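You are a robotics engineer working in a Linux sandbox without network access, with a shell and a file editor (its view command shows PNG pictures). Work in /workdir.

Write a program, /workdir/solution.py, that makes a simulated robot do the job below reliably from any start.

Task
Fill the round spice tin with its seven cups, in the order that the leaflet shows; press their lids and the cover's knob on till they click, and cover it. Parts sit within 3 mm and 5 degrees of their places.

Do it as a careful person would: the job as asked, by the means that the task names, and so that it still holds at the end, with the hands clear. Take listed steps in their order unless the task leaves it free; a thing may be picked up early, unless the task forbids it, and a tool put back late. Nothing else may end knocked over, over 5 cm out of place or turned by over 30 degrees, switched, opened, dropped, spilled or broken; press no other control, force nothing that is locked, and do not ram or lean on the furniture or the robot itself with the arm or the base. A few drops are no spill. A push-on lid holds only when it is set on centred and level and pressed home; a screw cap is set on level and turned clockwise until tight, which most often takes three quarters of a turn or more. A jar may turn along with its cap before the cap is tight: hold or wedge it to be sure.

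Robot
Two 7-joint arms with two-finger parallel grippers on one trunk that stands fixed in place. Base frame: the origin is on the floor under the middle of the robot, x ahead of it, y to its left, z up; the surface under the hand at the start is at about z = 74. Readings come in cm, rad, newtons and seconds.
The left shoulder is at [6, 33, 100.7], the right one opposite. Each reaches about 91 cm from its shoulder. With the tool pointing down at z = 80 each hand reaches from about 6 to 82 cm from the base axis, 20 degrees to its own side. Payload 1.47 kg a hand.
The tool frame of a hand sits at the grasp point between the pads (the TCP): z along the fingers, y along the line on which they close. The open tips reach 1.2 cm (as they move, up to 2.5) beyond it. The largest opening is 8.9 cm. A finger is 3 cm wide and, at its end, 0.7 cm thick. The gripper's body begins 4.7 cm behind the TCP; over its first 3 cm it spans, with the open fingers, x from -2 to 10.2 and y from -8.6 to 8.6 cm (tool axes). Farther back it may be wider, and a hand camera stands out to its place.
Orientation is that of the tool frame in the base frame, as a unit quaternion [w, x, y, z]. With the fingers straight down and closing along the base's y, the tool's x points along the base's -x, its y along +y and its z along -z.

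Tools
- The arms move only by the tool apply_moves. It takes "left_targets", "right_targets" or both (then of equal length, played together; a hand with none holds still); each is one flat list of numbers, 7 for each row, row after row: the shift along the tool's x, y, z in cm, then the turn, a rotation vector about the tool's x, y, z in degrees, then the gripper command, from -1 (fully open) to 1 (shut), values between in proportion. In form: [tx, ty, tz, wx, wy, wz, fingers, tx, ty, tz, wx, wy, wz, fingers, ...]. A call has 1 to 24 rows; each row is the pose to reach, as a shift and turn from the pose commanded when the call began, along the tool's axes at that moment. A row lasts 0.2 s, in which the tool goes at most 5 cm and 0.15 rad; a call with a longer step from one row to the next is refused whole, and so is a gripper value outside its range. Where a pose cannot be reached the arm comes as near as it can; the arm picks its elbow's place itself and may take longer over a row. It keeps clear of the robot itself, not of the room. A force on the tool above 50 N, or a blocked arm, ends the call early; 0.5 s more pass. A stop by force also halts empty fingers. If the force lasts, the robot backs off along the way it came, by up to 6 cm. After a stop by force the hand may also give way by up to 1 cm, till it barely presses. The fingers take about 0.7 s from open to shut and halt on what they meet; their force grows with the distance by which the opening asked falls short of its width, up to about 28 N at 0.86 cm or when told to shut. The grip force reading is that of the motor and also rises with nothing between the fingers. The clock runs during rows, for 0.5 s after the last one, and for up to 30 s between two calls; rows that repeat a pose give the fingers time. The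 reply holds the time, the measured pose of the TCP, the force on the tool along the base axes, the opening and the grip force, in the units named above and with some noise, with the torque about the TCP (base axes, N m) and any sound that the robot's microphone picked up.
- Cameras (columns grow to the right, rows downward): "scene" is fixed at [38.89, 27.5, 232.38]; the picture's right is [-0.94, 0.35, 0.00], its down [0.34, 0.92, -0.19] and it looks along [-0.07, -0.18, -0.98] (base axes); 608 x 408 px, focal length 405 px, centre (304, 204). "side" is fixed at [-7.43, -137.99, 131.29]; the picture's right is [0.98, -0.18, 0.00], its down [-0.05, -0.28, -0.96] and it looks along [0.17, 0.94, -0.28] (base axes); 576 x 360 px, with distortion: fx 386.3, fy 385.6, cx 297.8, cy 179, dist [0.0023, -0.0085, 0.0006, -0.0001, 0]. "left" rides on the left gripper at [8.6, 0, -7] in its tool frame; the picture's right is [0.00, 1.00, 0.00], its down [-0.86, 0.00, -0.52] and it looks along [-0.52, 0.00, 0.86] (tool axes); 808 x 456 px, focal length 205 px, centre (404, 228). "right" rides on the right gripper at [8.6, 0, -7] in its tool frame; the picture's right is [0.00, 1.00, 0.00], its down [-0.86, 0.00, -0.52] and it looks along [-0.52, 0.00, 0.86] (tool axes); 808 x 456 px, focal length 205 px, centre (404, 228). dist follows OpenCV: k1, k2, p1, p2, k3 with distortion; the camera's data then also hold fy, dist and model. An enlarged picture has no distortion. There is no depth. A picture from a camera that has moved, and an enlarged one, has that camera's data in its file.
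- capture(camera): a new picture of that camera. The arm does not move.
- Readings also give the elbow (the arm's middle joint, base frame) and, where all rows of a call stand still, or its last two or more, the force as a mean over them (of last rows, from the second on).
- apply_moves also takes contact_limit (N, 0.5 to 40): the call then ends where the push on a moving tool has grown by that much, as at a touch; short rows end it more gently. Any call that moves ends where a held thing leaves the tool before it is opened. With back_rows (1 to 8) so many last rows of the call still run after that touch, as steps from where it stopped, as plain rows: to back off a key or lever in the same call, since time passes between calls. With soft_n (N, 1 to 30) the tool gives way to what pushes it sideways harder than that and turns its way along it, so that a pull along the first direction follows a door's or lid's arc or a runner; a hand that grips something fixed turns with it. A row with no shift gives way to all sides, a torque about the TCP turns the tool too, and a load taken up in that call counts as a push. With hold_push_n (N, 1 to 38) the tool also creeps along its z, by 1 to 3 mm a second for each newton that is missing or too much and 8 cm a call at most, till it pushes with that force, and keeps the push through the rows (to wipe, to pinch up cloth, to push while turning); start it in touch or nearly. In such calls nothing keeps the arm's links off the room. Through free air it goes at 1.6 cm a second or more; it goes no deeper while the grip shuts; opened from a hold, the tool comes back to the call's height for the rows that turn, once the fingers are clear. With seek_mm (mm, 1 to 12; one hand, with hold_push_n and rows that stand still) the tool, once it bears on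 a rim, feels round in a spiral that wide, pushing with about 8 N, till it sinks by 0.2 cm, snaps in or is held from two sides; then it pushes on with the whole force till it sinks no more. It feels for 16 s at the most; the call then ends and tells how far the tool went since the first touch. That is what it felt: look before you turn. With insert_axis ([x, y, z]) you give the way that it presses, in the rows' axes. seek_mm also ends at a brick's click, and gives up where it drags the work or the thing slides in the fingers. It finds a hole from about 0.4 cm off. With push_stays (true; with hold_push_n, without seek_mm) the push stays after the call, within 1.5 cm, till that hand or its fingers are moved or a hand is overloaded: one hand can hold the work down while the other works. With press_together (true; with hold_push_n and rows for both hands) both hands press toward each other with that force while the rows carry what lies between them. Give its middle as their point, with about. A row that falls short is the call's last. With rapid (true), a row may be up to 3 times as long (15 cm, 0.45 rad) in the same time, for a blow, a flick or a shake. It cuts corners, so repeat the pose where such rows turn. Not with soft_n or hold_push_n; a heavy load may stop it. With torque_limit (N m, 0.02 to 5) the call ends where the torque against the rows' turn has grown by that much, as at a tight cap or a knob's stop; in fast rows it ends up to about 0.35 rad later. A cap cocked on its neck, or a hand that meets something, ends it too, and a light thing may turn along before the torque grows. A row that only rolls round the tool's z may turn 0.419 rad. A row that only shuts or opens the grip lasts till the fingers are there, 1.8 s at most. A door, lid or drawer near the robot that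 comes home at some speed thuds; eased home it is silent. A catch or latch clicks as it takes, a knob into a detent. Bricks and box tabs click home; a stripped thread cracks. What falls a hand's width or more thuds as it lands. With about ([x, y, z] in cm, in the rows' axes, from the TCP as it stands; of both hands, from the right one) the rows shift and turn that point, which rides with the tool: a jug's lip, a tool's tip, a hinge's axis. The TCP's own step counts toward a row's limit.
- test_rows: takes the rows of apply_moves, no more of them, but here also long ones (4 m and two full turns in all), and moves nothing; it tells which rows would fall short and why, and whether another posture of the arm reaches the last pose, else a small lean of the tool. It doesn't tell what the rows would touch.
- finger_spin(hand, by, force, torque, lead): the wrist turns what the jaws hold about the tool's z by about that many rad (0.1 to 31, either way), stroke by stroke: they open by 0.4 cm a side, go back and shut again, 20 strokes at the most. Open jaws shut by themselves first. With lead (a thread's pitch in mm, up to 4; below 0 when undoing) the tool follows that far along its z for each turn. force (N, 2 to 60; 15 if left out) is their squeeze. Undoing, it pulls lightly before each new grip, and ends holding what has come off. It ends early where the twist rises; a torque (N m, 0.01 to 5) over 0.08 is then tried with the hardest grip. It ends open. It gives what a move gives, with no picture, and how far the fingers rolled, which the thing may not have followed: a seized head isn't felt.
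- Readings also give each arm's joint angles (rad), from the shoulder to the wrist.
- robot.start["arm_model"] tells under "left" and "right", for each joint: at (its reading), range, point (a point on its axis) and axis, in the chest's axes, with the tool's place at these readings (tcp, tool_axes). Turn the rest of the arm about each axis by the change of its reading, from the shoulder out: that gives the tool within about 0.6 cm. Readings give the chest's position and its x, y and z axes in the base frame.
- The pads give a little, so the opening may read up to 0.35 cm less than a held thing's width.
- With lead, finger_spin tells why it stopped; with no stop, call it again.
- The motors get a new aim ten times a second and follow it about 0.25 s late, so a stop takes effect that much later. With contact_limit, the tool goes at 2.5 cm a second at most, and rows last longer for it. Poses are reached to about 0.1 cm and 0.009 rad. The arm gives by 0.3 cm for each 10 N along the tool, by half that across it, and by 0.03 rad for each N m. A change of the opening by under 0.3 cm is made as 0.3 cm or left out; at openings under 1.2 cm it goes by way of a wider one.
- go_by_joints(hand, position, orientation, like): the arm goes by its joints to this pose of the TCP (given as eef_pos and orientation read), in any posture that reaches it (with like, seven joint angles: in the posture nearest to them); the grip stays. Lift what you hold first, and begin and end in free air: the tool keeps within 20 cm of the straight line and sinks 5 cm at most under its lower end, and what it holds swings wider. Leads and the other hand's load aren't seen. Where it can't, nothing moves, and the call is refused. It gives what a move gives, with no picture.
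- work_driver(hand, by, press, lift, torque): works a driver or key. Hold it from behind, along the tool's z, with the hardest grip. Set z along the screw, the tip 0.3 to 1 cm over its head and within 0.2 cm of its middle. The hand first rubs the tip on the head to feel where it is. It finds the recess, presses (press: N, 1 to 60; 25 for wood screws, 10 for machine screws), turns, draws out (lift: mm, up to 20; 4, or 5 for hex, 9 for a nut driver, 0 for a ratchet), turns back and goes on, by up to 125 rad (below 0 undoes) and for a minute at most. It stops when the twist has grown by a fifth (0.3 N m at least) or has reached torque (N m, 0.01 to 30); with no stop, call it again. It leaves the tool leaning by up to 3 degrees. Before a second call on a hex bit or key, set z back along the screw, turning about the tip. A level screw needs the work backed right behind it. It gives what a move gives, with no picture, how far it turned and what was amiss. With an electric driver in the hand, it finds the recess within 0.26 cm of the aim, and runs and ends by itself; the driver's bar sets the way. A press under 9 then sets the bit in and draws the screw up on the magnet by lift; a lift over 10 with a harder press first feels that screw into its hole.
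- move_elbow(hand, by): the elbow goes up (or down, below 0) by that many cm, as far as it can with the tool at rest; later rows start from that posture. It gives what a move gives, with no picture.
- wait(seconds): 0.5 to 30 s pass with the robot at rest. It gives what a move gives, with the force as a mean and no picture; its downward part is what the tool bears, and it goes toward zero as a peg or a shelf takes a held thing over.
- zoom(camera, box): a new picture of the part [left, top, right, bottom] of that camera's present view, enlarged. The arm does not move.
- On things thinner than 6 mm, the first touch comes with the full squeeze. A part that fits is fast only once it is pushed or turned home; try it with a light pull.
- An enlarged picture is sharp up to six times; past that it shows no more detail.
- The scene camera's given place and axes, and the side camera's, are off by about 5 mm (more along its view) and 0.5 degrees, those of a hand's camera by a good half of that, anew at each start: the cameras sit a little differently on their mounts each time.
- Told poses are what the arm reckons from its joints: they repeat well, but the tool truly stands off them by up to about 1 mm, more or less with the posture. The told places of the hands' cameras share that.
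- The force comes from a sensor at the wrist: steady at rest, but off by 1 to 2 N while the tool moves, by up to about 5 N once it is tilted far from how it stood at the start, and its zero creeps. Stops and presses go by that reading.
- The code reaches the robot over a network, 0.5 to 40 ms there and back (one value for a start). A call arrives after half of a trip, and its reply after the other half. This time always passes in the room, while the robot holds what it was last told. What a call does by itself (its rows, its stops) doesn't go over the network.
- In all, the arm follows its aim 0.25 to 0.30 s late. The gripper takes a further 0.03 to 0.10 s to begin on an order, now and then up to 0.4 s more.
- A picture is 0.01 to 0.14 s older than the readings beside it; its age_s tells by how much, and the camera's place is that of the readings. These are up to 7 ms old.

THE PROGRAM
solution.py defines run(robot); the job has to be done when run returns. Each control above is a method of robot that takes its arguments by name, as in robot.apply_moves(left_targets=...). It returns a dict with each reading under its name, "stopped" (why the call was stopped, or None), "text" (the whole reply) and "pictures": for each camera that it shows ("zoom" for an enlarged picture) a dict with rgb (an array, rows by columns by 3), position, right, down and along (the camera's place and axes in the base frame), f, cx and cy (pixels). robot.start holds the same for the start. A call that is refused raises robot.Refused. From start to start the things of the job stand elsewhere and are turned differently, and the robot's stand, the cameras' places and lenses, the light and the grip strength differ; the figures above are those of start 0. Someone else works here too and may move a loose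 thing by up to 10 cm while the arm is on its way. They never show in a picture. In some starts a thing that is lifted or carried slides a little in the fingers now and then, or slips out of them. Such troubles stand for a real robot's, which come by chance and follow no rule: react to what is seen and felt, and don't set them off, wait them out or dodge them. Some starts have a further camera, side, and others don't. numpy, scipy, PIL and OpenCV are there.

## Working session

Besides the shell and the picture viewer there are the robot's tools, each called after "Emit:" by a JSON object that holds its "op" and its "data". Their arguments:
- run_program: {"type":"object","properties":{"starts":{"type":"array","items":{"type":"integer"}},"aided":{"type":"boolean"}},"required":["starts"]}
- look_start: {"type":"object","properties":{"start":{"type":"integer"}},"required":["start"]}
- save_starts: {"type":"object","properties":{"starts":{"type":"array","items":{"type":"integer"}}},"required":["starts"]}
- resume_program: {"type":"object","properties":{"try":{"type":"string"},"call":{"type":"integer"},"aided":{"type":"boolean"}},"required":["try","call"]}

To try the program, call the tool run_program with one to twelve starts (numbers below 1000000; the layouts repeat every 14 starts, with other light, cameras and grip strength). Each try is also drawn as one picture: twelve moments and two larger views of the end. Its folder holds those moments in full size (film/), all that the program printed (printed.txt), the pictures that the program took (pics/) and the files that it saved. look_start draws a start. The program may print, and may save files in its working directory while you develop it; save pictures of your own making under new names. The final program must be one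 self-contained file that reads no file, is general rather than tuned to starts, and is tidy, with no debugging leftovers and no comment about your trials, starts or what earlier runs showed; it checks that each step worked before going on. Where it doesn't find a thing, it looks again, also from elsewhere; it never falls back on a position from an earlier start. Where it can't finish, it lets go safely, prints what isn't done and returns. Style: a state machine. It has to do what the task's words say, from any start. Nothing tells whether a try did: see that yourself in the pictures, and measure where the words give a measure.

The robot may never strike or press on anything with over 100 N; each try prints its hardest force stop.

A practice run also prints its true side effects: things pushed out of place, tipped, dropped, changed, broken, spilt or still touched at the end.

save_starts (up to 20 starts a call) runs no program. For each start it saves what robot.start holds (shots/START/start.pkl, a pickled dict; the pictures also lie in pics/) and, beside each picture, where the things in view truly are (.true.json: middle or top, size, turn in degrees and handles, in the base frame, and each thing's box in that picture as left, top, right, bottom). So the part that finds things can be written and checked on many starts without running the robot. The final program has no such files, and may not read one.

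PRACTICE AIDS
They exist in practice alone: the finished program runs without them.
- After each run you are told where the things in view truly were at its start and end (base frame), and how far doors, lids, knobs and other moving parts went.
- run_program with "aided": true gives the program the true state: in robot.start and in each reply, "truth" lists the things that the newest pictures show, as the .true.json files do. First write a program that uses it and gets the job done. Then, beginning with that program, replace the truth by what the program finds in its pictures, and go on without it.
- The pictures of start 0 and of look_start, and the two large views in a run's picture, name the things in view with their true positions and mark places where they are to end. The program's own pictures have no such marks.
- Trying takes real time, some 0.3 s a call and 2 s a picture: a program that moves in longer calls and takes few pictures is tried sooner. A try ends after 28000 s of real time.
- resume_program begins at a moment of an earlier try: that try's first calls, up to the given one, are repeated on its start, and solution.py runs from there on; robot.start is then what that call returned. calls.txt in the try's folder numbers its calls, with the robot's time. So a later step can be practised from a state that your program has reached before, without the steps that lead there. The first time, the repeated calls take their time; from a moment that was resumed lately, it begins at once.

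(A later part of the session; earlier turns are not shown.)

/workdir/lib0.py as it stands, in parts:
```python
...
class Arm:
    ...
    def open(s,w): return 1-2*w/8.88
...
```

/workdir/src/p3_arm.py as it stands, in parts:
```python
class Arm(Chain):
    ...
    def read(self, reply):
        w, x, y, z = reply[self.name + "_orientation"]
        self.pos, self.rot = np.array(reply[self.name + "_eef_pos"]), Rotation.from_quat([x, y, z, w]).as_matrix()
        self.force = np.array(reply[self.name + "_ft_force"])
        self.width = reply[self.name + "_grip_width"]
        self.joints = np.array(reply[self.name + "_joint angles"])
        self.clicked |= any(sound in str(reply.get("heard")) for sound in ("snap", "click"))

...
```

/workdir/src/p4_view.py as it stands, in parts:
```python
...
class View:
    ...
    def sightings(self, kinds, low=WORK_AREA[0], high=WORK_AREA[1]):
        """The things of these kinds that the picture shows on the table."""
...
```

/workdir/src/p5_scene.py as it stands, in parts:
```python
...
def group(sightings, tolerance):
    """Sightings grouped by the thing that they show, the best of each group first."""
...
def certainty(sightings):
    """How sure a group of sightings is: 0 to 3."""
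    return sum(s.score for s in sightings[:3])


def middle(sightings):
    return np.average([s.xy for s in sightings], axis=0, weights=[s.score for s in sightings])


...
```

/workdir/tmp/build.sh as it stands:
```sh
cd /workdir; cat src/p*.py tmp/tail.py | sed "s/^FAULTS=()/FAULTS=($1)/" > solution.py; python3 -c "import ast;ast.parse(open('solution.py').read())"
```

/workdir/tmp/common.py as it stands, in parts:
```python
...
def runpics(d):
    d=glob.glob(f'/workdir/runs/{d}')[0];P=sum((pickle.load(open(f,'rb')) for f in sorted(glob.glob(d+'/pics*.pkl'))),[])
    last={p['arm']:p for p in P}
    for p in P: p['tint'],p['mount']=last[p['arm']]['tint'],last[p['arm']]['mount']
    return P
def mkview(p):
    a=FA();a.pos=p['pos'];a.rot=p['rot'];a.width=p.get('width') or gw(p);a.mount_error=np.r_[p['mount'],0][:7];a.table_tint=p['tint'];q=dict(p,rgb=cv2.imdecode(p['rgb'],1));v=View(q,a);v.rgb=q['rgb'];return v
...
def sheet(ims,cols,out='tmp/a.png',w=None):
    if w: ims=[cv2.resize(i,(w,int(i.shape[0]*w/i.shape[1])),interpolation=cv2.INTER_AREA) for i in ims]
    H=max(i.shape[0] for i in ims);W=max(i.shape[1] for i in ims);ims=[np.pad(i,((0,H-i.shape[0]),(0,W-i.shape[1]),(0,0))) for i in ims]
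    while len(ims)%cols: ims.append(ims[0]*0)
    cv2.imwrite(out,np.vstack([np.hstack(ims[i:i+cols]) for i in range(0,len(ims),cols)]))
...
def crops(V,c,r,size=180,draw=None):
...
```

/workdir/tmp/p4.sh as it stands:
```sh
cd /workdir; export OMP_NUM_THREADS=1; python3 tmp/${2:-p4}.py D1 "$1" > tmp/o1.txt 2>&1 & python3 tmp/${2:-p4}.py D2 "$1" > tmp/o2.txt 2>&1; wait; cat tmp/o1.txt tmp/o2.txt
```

```bash
cd /workdir; time sh tmp/p4.sh "" q7
```

```text
042_start3
   masoo [60.11  3.63 77.09] tin 3 (119, 112) r [ 58.7    4.23  80.91 -22.87  48.  ] [ 33.15   3.38  78.19  53.29 -32.  ] [6.09 2.   2.44] 5
   carda [65.63  6.24 77.26] tin 7 (29, 67) l [  66.      7.15   82.19 -112.11   25.  ] [ 32.5    5.    79.15 -46.59   0.  ] [4.6  2.   2.83] 4
   cumin [58.72 35.22 75.3 ] tin 28 False l [58.72 35.22 80.12  2.41  0.  ] [ 40.    10.    78.82 -34.09   0.  ] [4.6 1.1 2.5] 2
   lid [72.31 26.81 75.31] tin 24 False l [72.31 26.81 78.86  1.67  0.  ] [ 40.    10.    77.54 -34.09   0.  ] [1.3  1.4  1.05] 2
   knob [76.04 -2.64 74.  ] tin 20 (77, -152) l [  74.88   -3.25   77.41 -152.54  -32.  ] [  32.89   -3.46   77.21 -104.12   40.  ] [2.8  2.   1.31] 4
042_start10
   chill [74.43 38.37 74.  ] tin 23 (108, 47) l [74.43 38.37 78.43 47.18  0.  ] [ 37.5   10.    78.43 -36.12   0.  ] [4.6  2.   2.12] 3
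   urad [58.86 17.67 76.  ] tin 4 (88, -2) l [ 59.84  17.63  79.66  -2.35 -25.  ] [38.3  -2.79 77.11  9.77 48.  ] [4.6  2.   1.56] 5
   lid [49.75 -4.6  74.  ] tin 26 (169, -60) r [ 50.34  -5.63  77.   -60.33 -32.  ] [ 33.55  -7.12  76.92 -14.68  48.  ] [5.06 2.   1.03] 7
   knob [72.58 37.65 75.07] tin 22 (141, 100) no clear way to move the knob 1
043_start5
   lid [68.04 17.97 76.52] tin 8 (118, 174) l [ 67.52  19.12  80.86 114.13 -32.  ] [38.26 -2.8  77.91  9.76 48.  ] [4.05 2.   2.32] 3
   lid [59.01 15.66 78.42] tin 3 False l [ 59.01  15.66  81.96 -18.12   0.  ] [ 47.5    2.5   77.54 -36.32   0.  ] [1.3  1.4  1.05] 3
   lid [75.95 -9.57 74.  ] tin 32 (157, -11) r [ 75.49  -9.48  77.24 -11.29  12.  ] [44.7  -5.36 77.24 49.66 12.  ] [5.06 2.   1.04] 4
   knob [78.1  -9.85 74.  ] tin 33 (102, -1) no clear way to move the knob 2
043_start11
   lid [64.57  9.9  78.99] tin 5 (168, 24) l [ 65.25  10.87  81.99  54.96 -32.  ] [33.5  -7.54 76.91  1.61 48.  ] [5.13 2.   1.03] 5
   lid [65.99  3.59 78.41] tin 7 (29, 139) l [ 65.46   4.04  82.21 -40.67  18.  ] [ 40.29 -10.37  77.86 -51.66 -12.  ] [5.06 2.   1.66] 4
   lid [ 62.11 -12.56  74.  ] tin 21 (152, 134) r [ 61.28 -11.71  77.   134.03 -32.  ] [31.01  7.48 76.92  0.79 48.  ] [5.06 2.   1.02] 7
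   knob [65.29 11.1  77.15] tin 6 (135, 55) no clear way to move the knob 2
042_start8
   masoo [61.97 12.19 78.42] tin 3 (91, 53) l [ 62.09  13.28  81.75  83.55 -32.  ] [33.45 -7.54 76.96  1.59 48.  ] [5.98 2.   1.57] 6
   carda [59.12 17.96 74.26] tin 6 (58, 31) l [ 58.15  18.48  79.1  -28.19  32.  ] [ 37.28  -3.93  78.84 -78.35  32.  ] [6.06 2.   3.09] 3
   cumin [70.25 40.71 75.12] tin 31 False l [70.25 40.71 79.94  6.86  0.  ] [ 42.5    7.5   78.82 -34.94   0.  ] [4.6 1.1 2.5] 2
   lid [ 82.7  -17.83  74.  ] tin 38 (149, -79) r [ 81.75 -19.22  76.82  55.5   55.  ] [ 40.99  -9.33  77.02  34.09 -32.  ] [5.08 0.8  1.11] 4
043_start1
   lid [ 72.95 -20.65  74.  ] tin 20 (66, -29) r [ 73.16 -20.77  78.   -29.97  -6.  ] [38.35  2.78 77.26 -9.77 48.  ] [5.06 2.   1.76] 4
   lid [73.33  4.52 76.15] tin 8 (101, -130) l [ 73.29   5.    80.83 -85.86  12.  ] [ 42.18   7.87  78.69 -48.95  12.  ] [4.34 2.   2.39] 4
   lid [74.13 -2.83 78.55] tin 7 False r [73.9  -2.82 82.35 -4.12 12.  ] [49.82 -0.14 77.8  36.86 12.  ] [1.3  1.4  1.05] 2
   knob [ 75.1  -21.48  74.  ] tin 22 (142, 155) no clear way to move the knob 2
043_start9
   lid [57.53  8.23 77.26] tin 7 (141, 57) l [ 57.08   9.09  80.66 117.73 -25.  ] [ 47.61  -5.63  76.84 -93.31  55.  ] [4.79 2.   1.33] 7
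   lid [66.21 15.15 78.6 ] tin 5 (164, 39) l [ 66.95  15.76  81.68  39.25 -25.  ] [ 47.59  -5.86  76.82 -93.31  55.  ] [5.06 2.   1.04] 7
   lid [66.56 15.65 77.07] tin 5 (24, -118) l [66.4  15.48 80.81 46.48  6.  ] [ 42.98  -5.5   77.64 -46.16 -18.  ] [5.14 2.   1.51] 4
   knob [70.08 -3.05 74.  ] tin 19 (132, 11) r [69.58 -3.15 77.11 11.21 12.  ] [42.18 -5.4  77.11 51.48 12.  ] [2.8  2.   0.69] 6
real	1m11.635s
user	2m6.865s
sys	0m1.219s
```

```bash
cd /workdir; sh tmp/build.sh; python3 -m pyflakes solution.py 2>/dev/null | head; grep -n "truth" solution.py | cut -c1-80
```

```text
1486:                s.pics.append(dict(p,call=s.n,arm=a.name,pos=a.pos,rot=a.ro
1528:        X={(tuple(x['centre']),x['tilt']) for p in spy.pics[-26:] for x in 
```

Emit:
{"op": "run_program", "data": {"starts": [508,510,513], "aided": true}}

```text
start 508: the program ran to its end; ended at 1123 s after 742 calls; force stops 0; side effects: none; picture: runs/044_start508/film.png
truly, at the start (base frame, cm): turmeric cup middle [52.2, -3.8, 76.0], turned 126.0 degrees; chilli powder cup middle [67.6, -12.6, 76.0], turned 103.0 degrees; urad dal cup middle [59.1, -19.6, 76.0], turned 95.0 degrees; mustard seed cup middle [46.4, 18.2, 76.0], turned -127.0 degrees; masoor dal cup middle [60.1, -11.4, 76.0], turned 107.0 degrees; cardamom cup middle [49.9, 4.0, 76.0], turned 158.0 degrees; cumin cup middle [80.3, 3.7, 76.0], turned -19.0 degrees; big steel cover middle [68.5, 36.6, 75.2], turned 91.0 degrees; window cup lid middle [51.1, 27.0, 75.0], turned 106.0 degrees; window cup lid middle [37.6, 30.4, 75.0], turned -2.0 degrees; window cup lid middle [40.6, 43.6, 75.0], turned 91.0 degrees; window cup lid middle [51.0, -20.5, 75.0], turned -11.0 degrees; window cup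 lid middle [76.3, -16.8, 75.0], turned 97.0 degrees; window cup lid middle [77.8, -4.8, 75.0], turned 22.0 degrees; window cup lid middle [92.0, -23.7, 75.0], turned 132.0 degrees; black cover knob middle [45.3, -8.8, 75.4], turned -167.0 degrees
truly, at the end (base frame, cm): turmeric cup middle [64.0, 13.2, 76.4], turned 146.0 degrees; chilli powder cup middle [64.3, 7.0, 76.4], turned 161.0 degrees; urad dal cup middle [69.5, 10.4, 76.4], turned 92.0 degrees; mustard seed cup middle [69.0, 16.6, 76.4], turned -72.0 degrees; masoor dal cup middle [63.5, 19.5, 76.4], turned 63.0 degrees; cardamom cup middle [58.4, 16.0, 76.4], turned 152.0 degrees; cumin cup middle [58.7, 9.7, 76.4], turned 150.0 degrees; big steel cover middle [63.9, 13.2, 80.8], turned 69.0 degrees; window cup lid middle [58.7, 9.7, 78.7], turned 85.0 degrees; window cup lid middle [58.4, 16.0, 78.7], turned 111.0 degrees; window cup lid middle [63.5, 19.5, 78.7], turned 60.0 degrees; window cup lid middle [69.0, 16.6, 78.7], turned 25.0 degrees; window cup lid middle [64.3, 7.0, 78.7], turned 118.0 degrees; window cup lid middle [64.0, 13.2, 78.7], turned 50.0 degrees; window cup lid middle [69.5, 10.4, 78.7], turned -176.0 degrees; black cover knob middle [63.9, 13.2, 82.3], turned -139.0 degrees
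[call 192] In grasp: the left arm was stopped in row 5 (left hand): the held thing left the tool.
found cumin [79.19  5.92 74.  ] None true ((79.2, 5.9, 76.0), 0)
The tin is filled and covered.
calls 742 clock 1122.7

start 510: the program ran to its end; ended at 1824 s after 1080 calls; force stops 0; side effects: none; picture: runs/044_start510/film.png
truly, at the start (base frame, cm): turmeric cup middle [71.7, 18.3, 76.0], turned 96.0 degrees; chilli powder cup middle [64.2, 7.9, 76.0], turned -77.0 degrees; urad dal cup middle [59.7, 0.1, 76.0], turned 97.0 degrees; mustard seed cup middle [53.9, 16.1, 76.0], turned 108.0 degrees; masoor dal cup middle [42.4, 4.5, 76.0], turned -171.0 degrees; cardamom cup middle [63.1, 15.2, 76.0], turned 88.0 degrees; cumin cup middle [57.4, 6.8, 76.0], turned 107.0 degrees; big steel cover middle [65.7, 57.1, 75.2], turned 101.0 degrees; window cup lid middle [38.1, 60.0, 75.0], turned -152.0 degrees; window cup lid middle [44.6, 29.9, 75.0], turned 38.0 degrees; window cup lid middle [44.3, 44.0, 75.0], turned -8.0 degrees; window cup lid middle [73.9, 10.0, 75.0], turned 111.0 degrees; window cup lid middle [69.0, -1.6, 75.0], turned 81.0 degrees; window cup lid middle [80.5, 18.2, 75.0], turned 107.0 degrees; window cup lid middle [38.5, 15.3, 75.0], turned 158.0 degrees; black cover knob middle [87.5, 7.7, 75.4], turned -98.0 degrees
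truly, at the end (base frame, cm): 
] [ 49.14  -1.01  77.91 -59.9   48.  ] [4.6  2.   0.3  2.36 2.56] 6 s call 204
219 heard thud
found cardamom [51.88 13.74 74.  ] (179, -79) true ((50.0, -2.3, 76.3), 90)
found chilli [50.04 -2.35 74.  ] (88, -59) true ((51.9, 13.8, 76.0), 0)
plan chilli left [ 50.54  -3.19  77.64 -59.24 -25.  ] [43.31 -5.35 77.09 11.74 48.  ] [4.6  2.   0.3  1.54 1.74] 7 s call 303
found cardamom [51.88 13.78 74.  ] (179, 18) true 
found chilli [43.69 -5.33 74.  ] (178, -123) true 
plan chilli left [  43.15   -6.14   78.35 -123.97  -25.  ] [45.61 -5.22 77.58  6.51 55.  ] [4.6  2.   0.3  2.25 2.45] 7 s call 403
[call 415] In grasp: the left arm was stopped in row 5 (left hand): the held thing left the tool.
found cardamom [51.89 13.67 74.  ] (177, -72) true 
found chilli [45.27 -4.62 74.  ] (178, 22) true 
plan chilli left [ 46.41  -4.14  78.22  22.91 -32.  ] [35.79 -5.17 77.81  5.65 48.  ] [4.6  2.   0.3  2.26 2.46] 8 s call 489
found cardamom [51.87 13.72 74.  ] (178, -96) true ((37.3, -5.1, 76.3), 90)
found chilli [37.33 -5.18 74.  ] (89, -175) true ((51.9, 13.8, 76.0), 0)
plan chilli left [  36.11   -5.29   77.49 -175.02  -32.  ] [ 39.69  -8.31  77.08 -79.67  48.  ] [4.6  2.   0.3  1.53 1.73] 6 s call 588
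found cardamom [51.87 13.76 74.  ] (179, -35) true ((39.6, -9.0, 76.0), 180)
found chilli [39.58 -9.06 74.  ] (179, 80) true ((51.9, 13.8, 76.0), 0)
plan chilli left [ 40.36  -8.12  78.2   50.35 -32.  ] [35.79 -5.17 77.78  5.65 48.  ] [4.63 2.   0.3  2.24 2.44] 7 s call 685
found cardamom [51.89 13.71 74.  ] (177, -76) true ((37.3, -5.0, 76.3), 90)
found chilli [37.34 -5.11 74.  ] (88, -173) true ((51.9, 13.8, 76.0), 0)
plan chilli left [  36.12   -5.24   77.52 -173.8   -32.  ] [ 39.69  -8.31  77.11 -79.67  48.  ] [4.6  2.   0.3  1.56 1.76] 7 s call 784
found cardamom [51.87 13.73 74.  ] (177, -84) true 
found chilli [39.95 -9.31 74.  ] (179, 80) true 
plan chilli left [ 40.94  -8.6   78.19  35.69 -32.  ] [35.79 -5.17 77.78  5.65 48.  ] [4.64 2.   0.3  2.23 2.43] 6 s call 881
found cardamom [51.9  13.76 74.  ] (178, -51) true ((37.5, -5.0, 76.3), 90)
found chilli [37.49 -5.02 74.  ] (88, -174) true ((51.9, 13.8, 76.0), 0)
plan chilli left [  36.27   -5.14   77.5  -174.63  -32.  ] [ 39.69  -8.31  77.09 -79.67  48.  ] [4.6  2.   0.3  1.54 1.74] 6 s call 980
found cardamom [51.88 13.7  74.  ] (178, -77) true 
found chilli [39.68 -9.   74.  ] (178, 102) true 
Not done: chilli, cumin, cardamom, masoor, lid, lid, lid, lid, lid, lid, lid, knob, cover.
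calls 1080 clock 1823.7

start 513: the program ran to its end; ended at 1032 s after 685 calls; force stops 0; side effects: none; picture: runs/044_start513/film.png
truly, at the start (base frame, cm): turmeric cup middle [39.7, 16.1, 76.0], turned 155.0 degrees; chilli powder cup middle [67.1, -1.1, 76.0], turned 98.0 degrees; urad dal cup middle [45.0, -10.4, 76.0], turned -31.0 degrees; mustard seed cup middle [44.2, -0.1, 76.0], turned -12.0 degrees; masoor dal cup middle [55.6, -18.6, 76.0], turned -90.0 degrees; cardamom cup middle [70.6, -22.1, 76.0], turned -82.0 degrees; cumin cup middle [35.0, -5.7, 76.0], turned 7.0 degrees; big steel cover middle [69.4, 42.7, 75.2], turned 86.0 degrees; window cup lid middle [47.8, 36.8, 75.0], turned 85.0 degrees; window cup lid middle [55.3, 52.2, 75.0], turned 3.0 degrees; window cup lid middle [40.0, 26.1, 75.0], turned -2.0 degrees; window cup lid middle [80.8, -19.7, 75.0], turned 179.0 degrees; window cup lid middle [55.9, -8.2, 75.0], turned -127.0 degrees; window cup lid middle [65.0, -9.1, 75.0], turned 58.0 degrees; window cup lid middle [75.1, -10.4, 75.0], turned 72.0 degrees; black cover knob middle [58.5, -0.2, 75.4], turned 82.0 degrees
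truly, at the end (base frame, cm): turmeric cup middle [61.3, 14.1, 76.4], turned 162.0 degrees; chilli powder cup middle [61.1, 8.0, 76.4], turned 128.0 degrees; urad dal cup middle [66.6, 10.9, 76.4], turned -27.0 degrees; mustard seed cup middle [66.8, 17.0, 76.4], turned 57.0 degrees; masoor dal cup middle [61.6, 20.3, 76.4], turned -99.0 degrees; cardamom cup middle [56.2, 17.7, 76.4], turned 39.0 degrees; cumin cup middle [55.8, 11.3, 76.4], turned 79.0 degrees; big steel cover middle [61.4, 14.1, 80.8], turned 59.0 degrees; window cup lid middle [66.6, 10.9, 78.7], turned 56.0 degrees; window cup lid middle [61.6, 20.3, 78.7], turned 67.0 degrees; window cup lid middle [61.3, 14.1, 78.7], turned -7.0 degrees; window cup lid middle [61.1, 8.0, 78.7], turned -155.0 degrees; window cup lid middle [55.8, 11.3, 78.7], turned -110.0 degrees; window cup lid middle [66.8, 17.0, 78.7], turned 79.0 degrees; window cup lid middle [56.2, 17.7, 78.7], turned 126.0 degrees; black cover knob middle [61.4, 14.1, 82.3], turned 137.0 degrees
[call 245] In approach: the masoor is not to be seen where it was.
The tin is filled and covered.
calls 685 clock 1032.4
```

```bash
cd /workdir; head -8 runs/044_start510/printed.txt | cut -c1-220; grep -n "identify" runs/044_start510/log.txt | head -12;  awk '$1>=116 && $1<=123' runs/044_start510/log.txt | cut -c1-250;  awk '$1>=210 && $1<=221' runs/044_start510/log.txt | cut -c1-250; awk '$1>=412 && $1<=417' runs/044_start510/log.txt | cut -c1-250
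```

```text
[call 130] In carry: the left arm was stopped (left hand): the held thing left the tool.
found chilli [62.87 15.12 74.  ] (175, -93) true ((63.6, 16.5, 80.0), 0)
found cardamom [61.45 30.78 76.38] None true ((62.9, 15.3, 76.0), 0)
plan chilli left [ 62.8   13.89  78.33 -93.57 -32.  ] [ 49.14  -1.01  77.91 -59.9   48.  ] [4.6  2.   0.3  2.36 2.56] 6 s call 204
219 heard thud
found cardamom [51.88 13.74 74.  ] (179, -79) true ((50.0, -2.3, 76.3), 90)
found chilli [50.04 -2.35 74.  ] (88, -59) true ((51.9, 13.8, 76.0), 0)
plan chilli left [ 50.54  -3.19  77.64 -59.24 -25.  ] [43.31 -5.35 77.09 11.74 48.  ] [4.6  2.   0.3  1.54 1.74] 7 s call 303
43:   identify 1.6 17 17 [(2.26, 'mustard'), (2.56, 'lid'), (2.58, 'turmeric')]
44:   identify 0.5 17 17 [(2.26, 'mustard'), (2.56, 'lid'), (2.58, 'turmeric')]
45:   identify 0.7 17 17 [(2.26, 'mustard'), (2.56, 'lid'), (2.58, 'turmeric')]
236:   identify 0.7 12 14 [(2.29, 'cover'), (2.61, 'lid'), (2.88, 'cumin')]
271:   identify 0.7 13 14 [(1.87, 'chilli'), (2.67, 'cover'), (2.69, 'lid')]
344:   identify 0.7 13 14 [(2.04, 'cover'), (2.48, 'lid'), (2.61, 'chilli')]
379:   identify 0.7 13 14 [(2.59, 'cover'), (2.6, 'lid'), (2.74, 'chilli')]
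453:   identify 0.7 13 14 [(2.06, 'cover'), (2.55, 'lid'), (2.74, 'chilli')]
488:   identify 0.7 13 14 [(2.58, 'cover'), (2.67, 'lid'), (2.83, 'chilli')]
548:   identify 0.7 13 14 [(2.2, 'cover'), (2.56, 'lid'), (2.68, 'chilli')]
583:   identify 0.7 13 14 [(2.61, 'cover'), (2.67, 'lid'), (2.74, 'chilli')]
656:   identify 0.7 13 14 [(2.25, 'cover'), (2.56, 'lid'), (2.59, 'chilli')]
116 179.2 apply l [67.79, 29.47, 87.09] f [-0.2, -0.3, -0.2] tq [0.03, -0.01, -0.01] w 5.17 q [-2.49 -0.77  2.3   1.47  0.6   1.17 -0.82]   
117 180.9 apply l [66.15, 30.46, 88.42] f [0.0, -0.1, -0.4] tq [0.02, 0.0, 0.0] w 5.17 q [-2.45 -0.7   2.26  1.55  0.58  1.16 -0.84]   
118 zoom left [107, 0, 701, 335]
119 183.1 go_by l [62.47, 8.8, 88.31] f [-0.5, 0.4, -0.5] tq [-0.05, -0.06, -0.01] w 5.17 q [-2.15 -0.72  2.34  1.48  0.54  1.17 -0.44]   
120 zoom left [107, 0, 701, 335]
121 184.7 apply l [64.29, 7.86, 88.34] f [-0.2, -0.2, -0.2] tq [0.02, -0.02, 0.0] w 5.67 q [-2.21 -0.79  2.36  1.36  0.56  1.22 -0.43]   
122 189.7 apply l [64.3, 7.82, 81.8] f [0.4, 0.1, -0.1] tq [-0.01, 0.07, 0.0] w 5.67 q [-2.21 -0.88  2.38  1.42  0.64  1.1  -0.47]   
123 zoom left [244, 155, 564, 335]
210 328.0 go_by l [58.43, 18.04, 90.36] f [-0.1, 0.7, -0.6] tq [-0.05, 0.01, -0.01] w 8.88 q [-2.08 -0.68  2.3   1.54  0.06  1.34 -1.12]   
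211 329.1 go_by l [62.72, 13.89, 87.74] f [0.6, 0.8, -0.3] tq [-0.08, 0.09, 0.02] w 8.88 q [-2.15 -0.84  2.41  1.34 -0.    1.31 -1.23]   
212 330.7 apply l [62.73, 13.88, 87.77] f [0.1, 0.4, -0.2] tq [-0.04, 0.03, -0.01] w 6.59 q [-2.15 -0.84  2.41  1.34 -0.    1.3  -1.23]   
213 335.6 apply l [62.78, 13.88, 84.61] f [0.1, 0.4, -0.1] tq [-0.06, 0.03, -0.02] w 6.59 q [-2.15 -0.88  2.42  1.37  0.02  1.25 -1.22]   
214 340.6 apply l [62.82, 13.88, 81.42] f [0.2, 0.6, -0.3] tq [-0.06, 0.04, 0.0] w 6.59 q [-2.15 -0.93  2.42  1.38  0.04  1.19 -1.21]   
215 345.5 apply l [62.76, 13.95, 78.25] f [0.0, 0.1, -0.4] tq [0.01, 0.02, -0.02] w 6.59 q [-2.16 -0.98  2.44  1.4   0.07  1.14 -1.2 ]   
216 347.0 apply l [62.77, 13.94, 78.27] f [0.0, 0.2, -0.2] tq [-0.01, 0.01, -0.02] w 4.6 q [-2.16 -0.98  2.44  1.4   0.07  1.14 -1.2 ]   
217 348.6 apply l [62.73, 13.87, 87.77] f [0.2, 0.0, -1.2] tq [-0.03, 0.04, 0.0] w 4.6 q [-2.13 -0.85  2.38  1.34  0.02  1.3  -1.25]   
218 349.9 go_by l [55.63, 15.47, 87.84] f [0.3, 0.6, -1.1] tq [-0.11, 0.05, 0.0] w 4.6 q [-1.94 -0.61  2.3   1.74 -0.    1.17 -1.18]   
219 351.7 go_by l [49.72, 8.82, 87.56] f [0.8, -0.2, -0.4] tq [0.02, 0.1, -0.02] w 4.6 q [-1.42 -0.43  1.79  2.22  0.95  0.83 -1.5 ]  thud 
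220 353.6 go_by l [45.43, 5.3, 87.34] f [0.5, 0.5, -0.7] tq [-0.07, 0.05, -0.05] w 4.6 q [-0.99 -0.45  1.5   2.54  1.95  0.76 -2.05]   
221 354.9 apply l [49.14, -0.98, 87.32] f [0.3, 0.3, -0.8] tq [-0.06, 0.02, -0.02] w 4.6 q [-1.25 -0.58  1.8   2.33  1.99  0.76 -1.93]   
412 680.3 apply l [43.14, -6.17, 81.5] f [0.5, 0.1, 0.2] tq [-0.03, 0.08, 0.02] w 6.64 q [-1.46 -0.74  2.28  1.79  0.16  0.98 -1.34]   
413 685.2 apply l [43.14, -6.1, 78.35] f [0.5, 0.2, 0.3] tq [-0.05, 0.07, 0.02] w 6.64 q [-1.48 -0.8   2.31  1.8   0.19  0.92 -1.34]   
414 686.9 apply l [43.15, -6.1, 78.36] f [0.6, 0.5, 0.2] tq [-0.09, 0.1, 0.01] w 4.6 q [-1.48 -0.8   2.31  1.8   0.19  0.92 -1.34]   
415 688.4 apply l [43.06, -6.13, 87.81] f [0.0, 0.3, 0.1] tq [-0.05, 0.03, -0.01] w 0.44 q [-1.41 -0.64  2.21  1.75  0.09  1.11 -1.34] stopped in row 5 (left hand): the held thing left the tool; the commanded p  
416 689.9 apply l [43.1, -6.14, 87.81] f [0.0, 0.4, -0.3] tq [-0.05, 0.0, -0.02] w 0.0 q [-1.42 -0.64  2.21  1.75  0.09  1.11 -1.34]   
417 690.9 apply l [43.1, -6.14, 87.81] f [0.2, 0.3, 0.0] tq [-0.05, 0.03, -0.01] w 0.61 q [-1.42 -0.64  2.21  1.75  0.09  1.11 -1.34]   
```

```bash
cd /workdir; cat > tmp/q1.py <<'EOF'
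exec(open('/workdir/tmp/fe.py').read())
P=runpics('044_start510');Q=[p for p in P if 100<p['call']<204]
for p in Q[:8]:
    print(p['call'],p['state'],[(x['name'][:5],x['centre'],x['tilt']) for x in p['truth'] if x['name'][:5] in('chill','carda')])
V=[mkview(p) for p in Q if p['state']=='survey']
c=np.array([57,12,76.]);sheet(crops(V,c,12,250)[:12],6)
S=[s for v in V for s in v.sightings(['cup'])]
for g in group(S,.7): print(g[0].name,middle(g),round(certainty(g),1),len(g))
EOF
python3 tmp/q1.py
```

```text
102 approach [('chill', [64.2, 7.9, 76.0], 0), ('carda', [63.1, 15.2, 76.0], 0)]
107 aim [('chill', [64.2, 7.9, 76.0], 0), ('carda', [63.1, 15.2, 76.0], 0)]
108 aim [('chill', [64.2, 7.9, 76.0], 0), ('carda', [63.1, 15.2, 76.0], 0)]
118 check [('chill', [64.2, 7.9, 76.0], 0), ('carda', [63.1, 15.2, 76.0], 0)]
120 look [('chill', [64.2, 7.9, 76.0], 0), ('carda', [63.1, 15.2, 76.0], 0)]
123 approach [('chill', [64.2, 7.9, 76.0], 0), ('carda', [63.1, 15.2, 76.0], 0)]
126 approach [('chill', [64.2, 7.9, 76.0], 0), ('carda', [63.1, 15.2, 76.0], 0)]
136 survey [('chill', [63.6, 16.5, 80.0], 0), ('carda', [62.9, 15.3, 76.0], 0)]
chilli [65.8  16.85] 1.0 1
urad [67.92 29.53] 2.9 10
cumin [57.4  6.7] 2.9 21
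chilli [65.66 18.1 ] 1.0 1
masoor [42.42  4.46] 2.9 13
chilli [63.29 17.23] 1.0 1
chilli [65.55 15.25] 1.9 2
chilli [63.26 19.3 ] 1.0 1
chilli [63.41 15.15] 1.0 1
chilli [63.11 15.94] 0.9 1
chilli [67.45 18.67] 0.9 1
chilli [64.76 16.18] 0.9 1
turmeric [62.05 31.54] 2.5 8
mustard [66.75 35.63] 2.5 10
urad [ 90.05 -51.39] 1.2 2
chilli [63.07 21.04] 0.7 1
chilli [63.89 15.7 ] 0.7 1
chilli [65.82 19.53] 0.6 1
cumin [ 77.81 -59.2 ] 0.6 1
cumin [ 76.05 -57.89] 0.5 1
cumin [ 77.55 -59.89] 0.5 1
mustard [65.47 35.17] 0.5 1
urad [86.33 14.35] 0.8 2
urad [66.82 29.29] 0.9 2
urad [67.26  0.24] 0.4 1
cumin [56.8   7.76] 0.4 1
urad [66.49 -1.22] 0.7 2
urad [86.58 13.9 ] 0.4 1
urad [66.46 -1.9 ] 0.7 2
urad [ 98.39 -50.95] 0.4 1
urad [99.86 14.75] 0.3 1
mustard [23.89  5.82] 0.3 1
urad [77.91 18.7 ] 0.3 1
urad [71.88 10.05] 0.3 1
urad [40.25 14.25] 0.3 1
cumin [ 76.64 -59.01] 0.3 1
urad [44.82 27.17] 0.3 1
urad [71.    8.26] 0.3 1
urad [44.51 39.74] 0.3 1
urad [ 97.47 -50.57] 0.3 1
urad [45.78 42.8 ] 0.3 1
cardamom [62.81 15.04] 0.8 3
urad [45.72 27.22] 0.3 1
cumin [66.34 -9.31] 0.3 1
urad [39.62 13.81] 0.3 1
urad [71.79 11.13] 0.3 1
mustard [85.72  6.23] 0.3 1
urad [85.   14.04] 0.3 1
urad [40.25 13.  ] 0.3 1
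```

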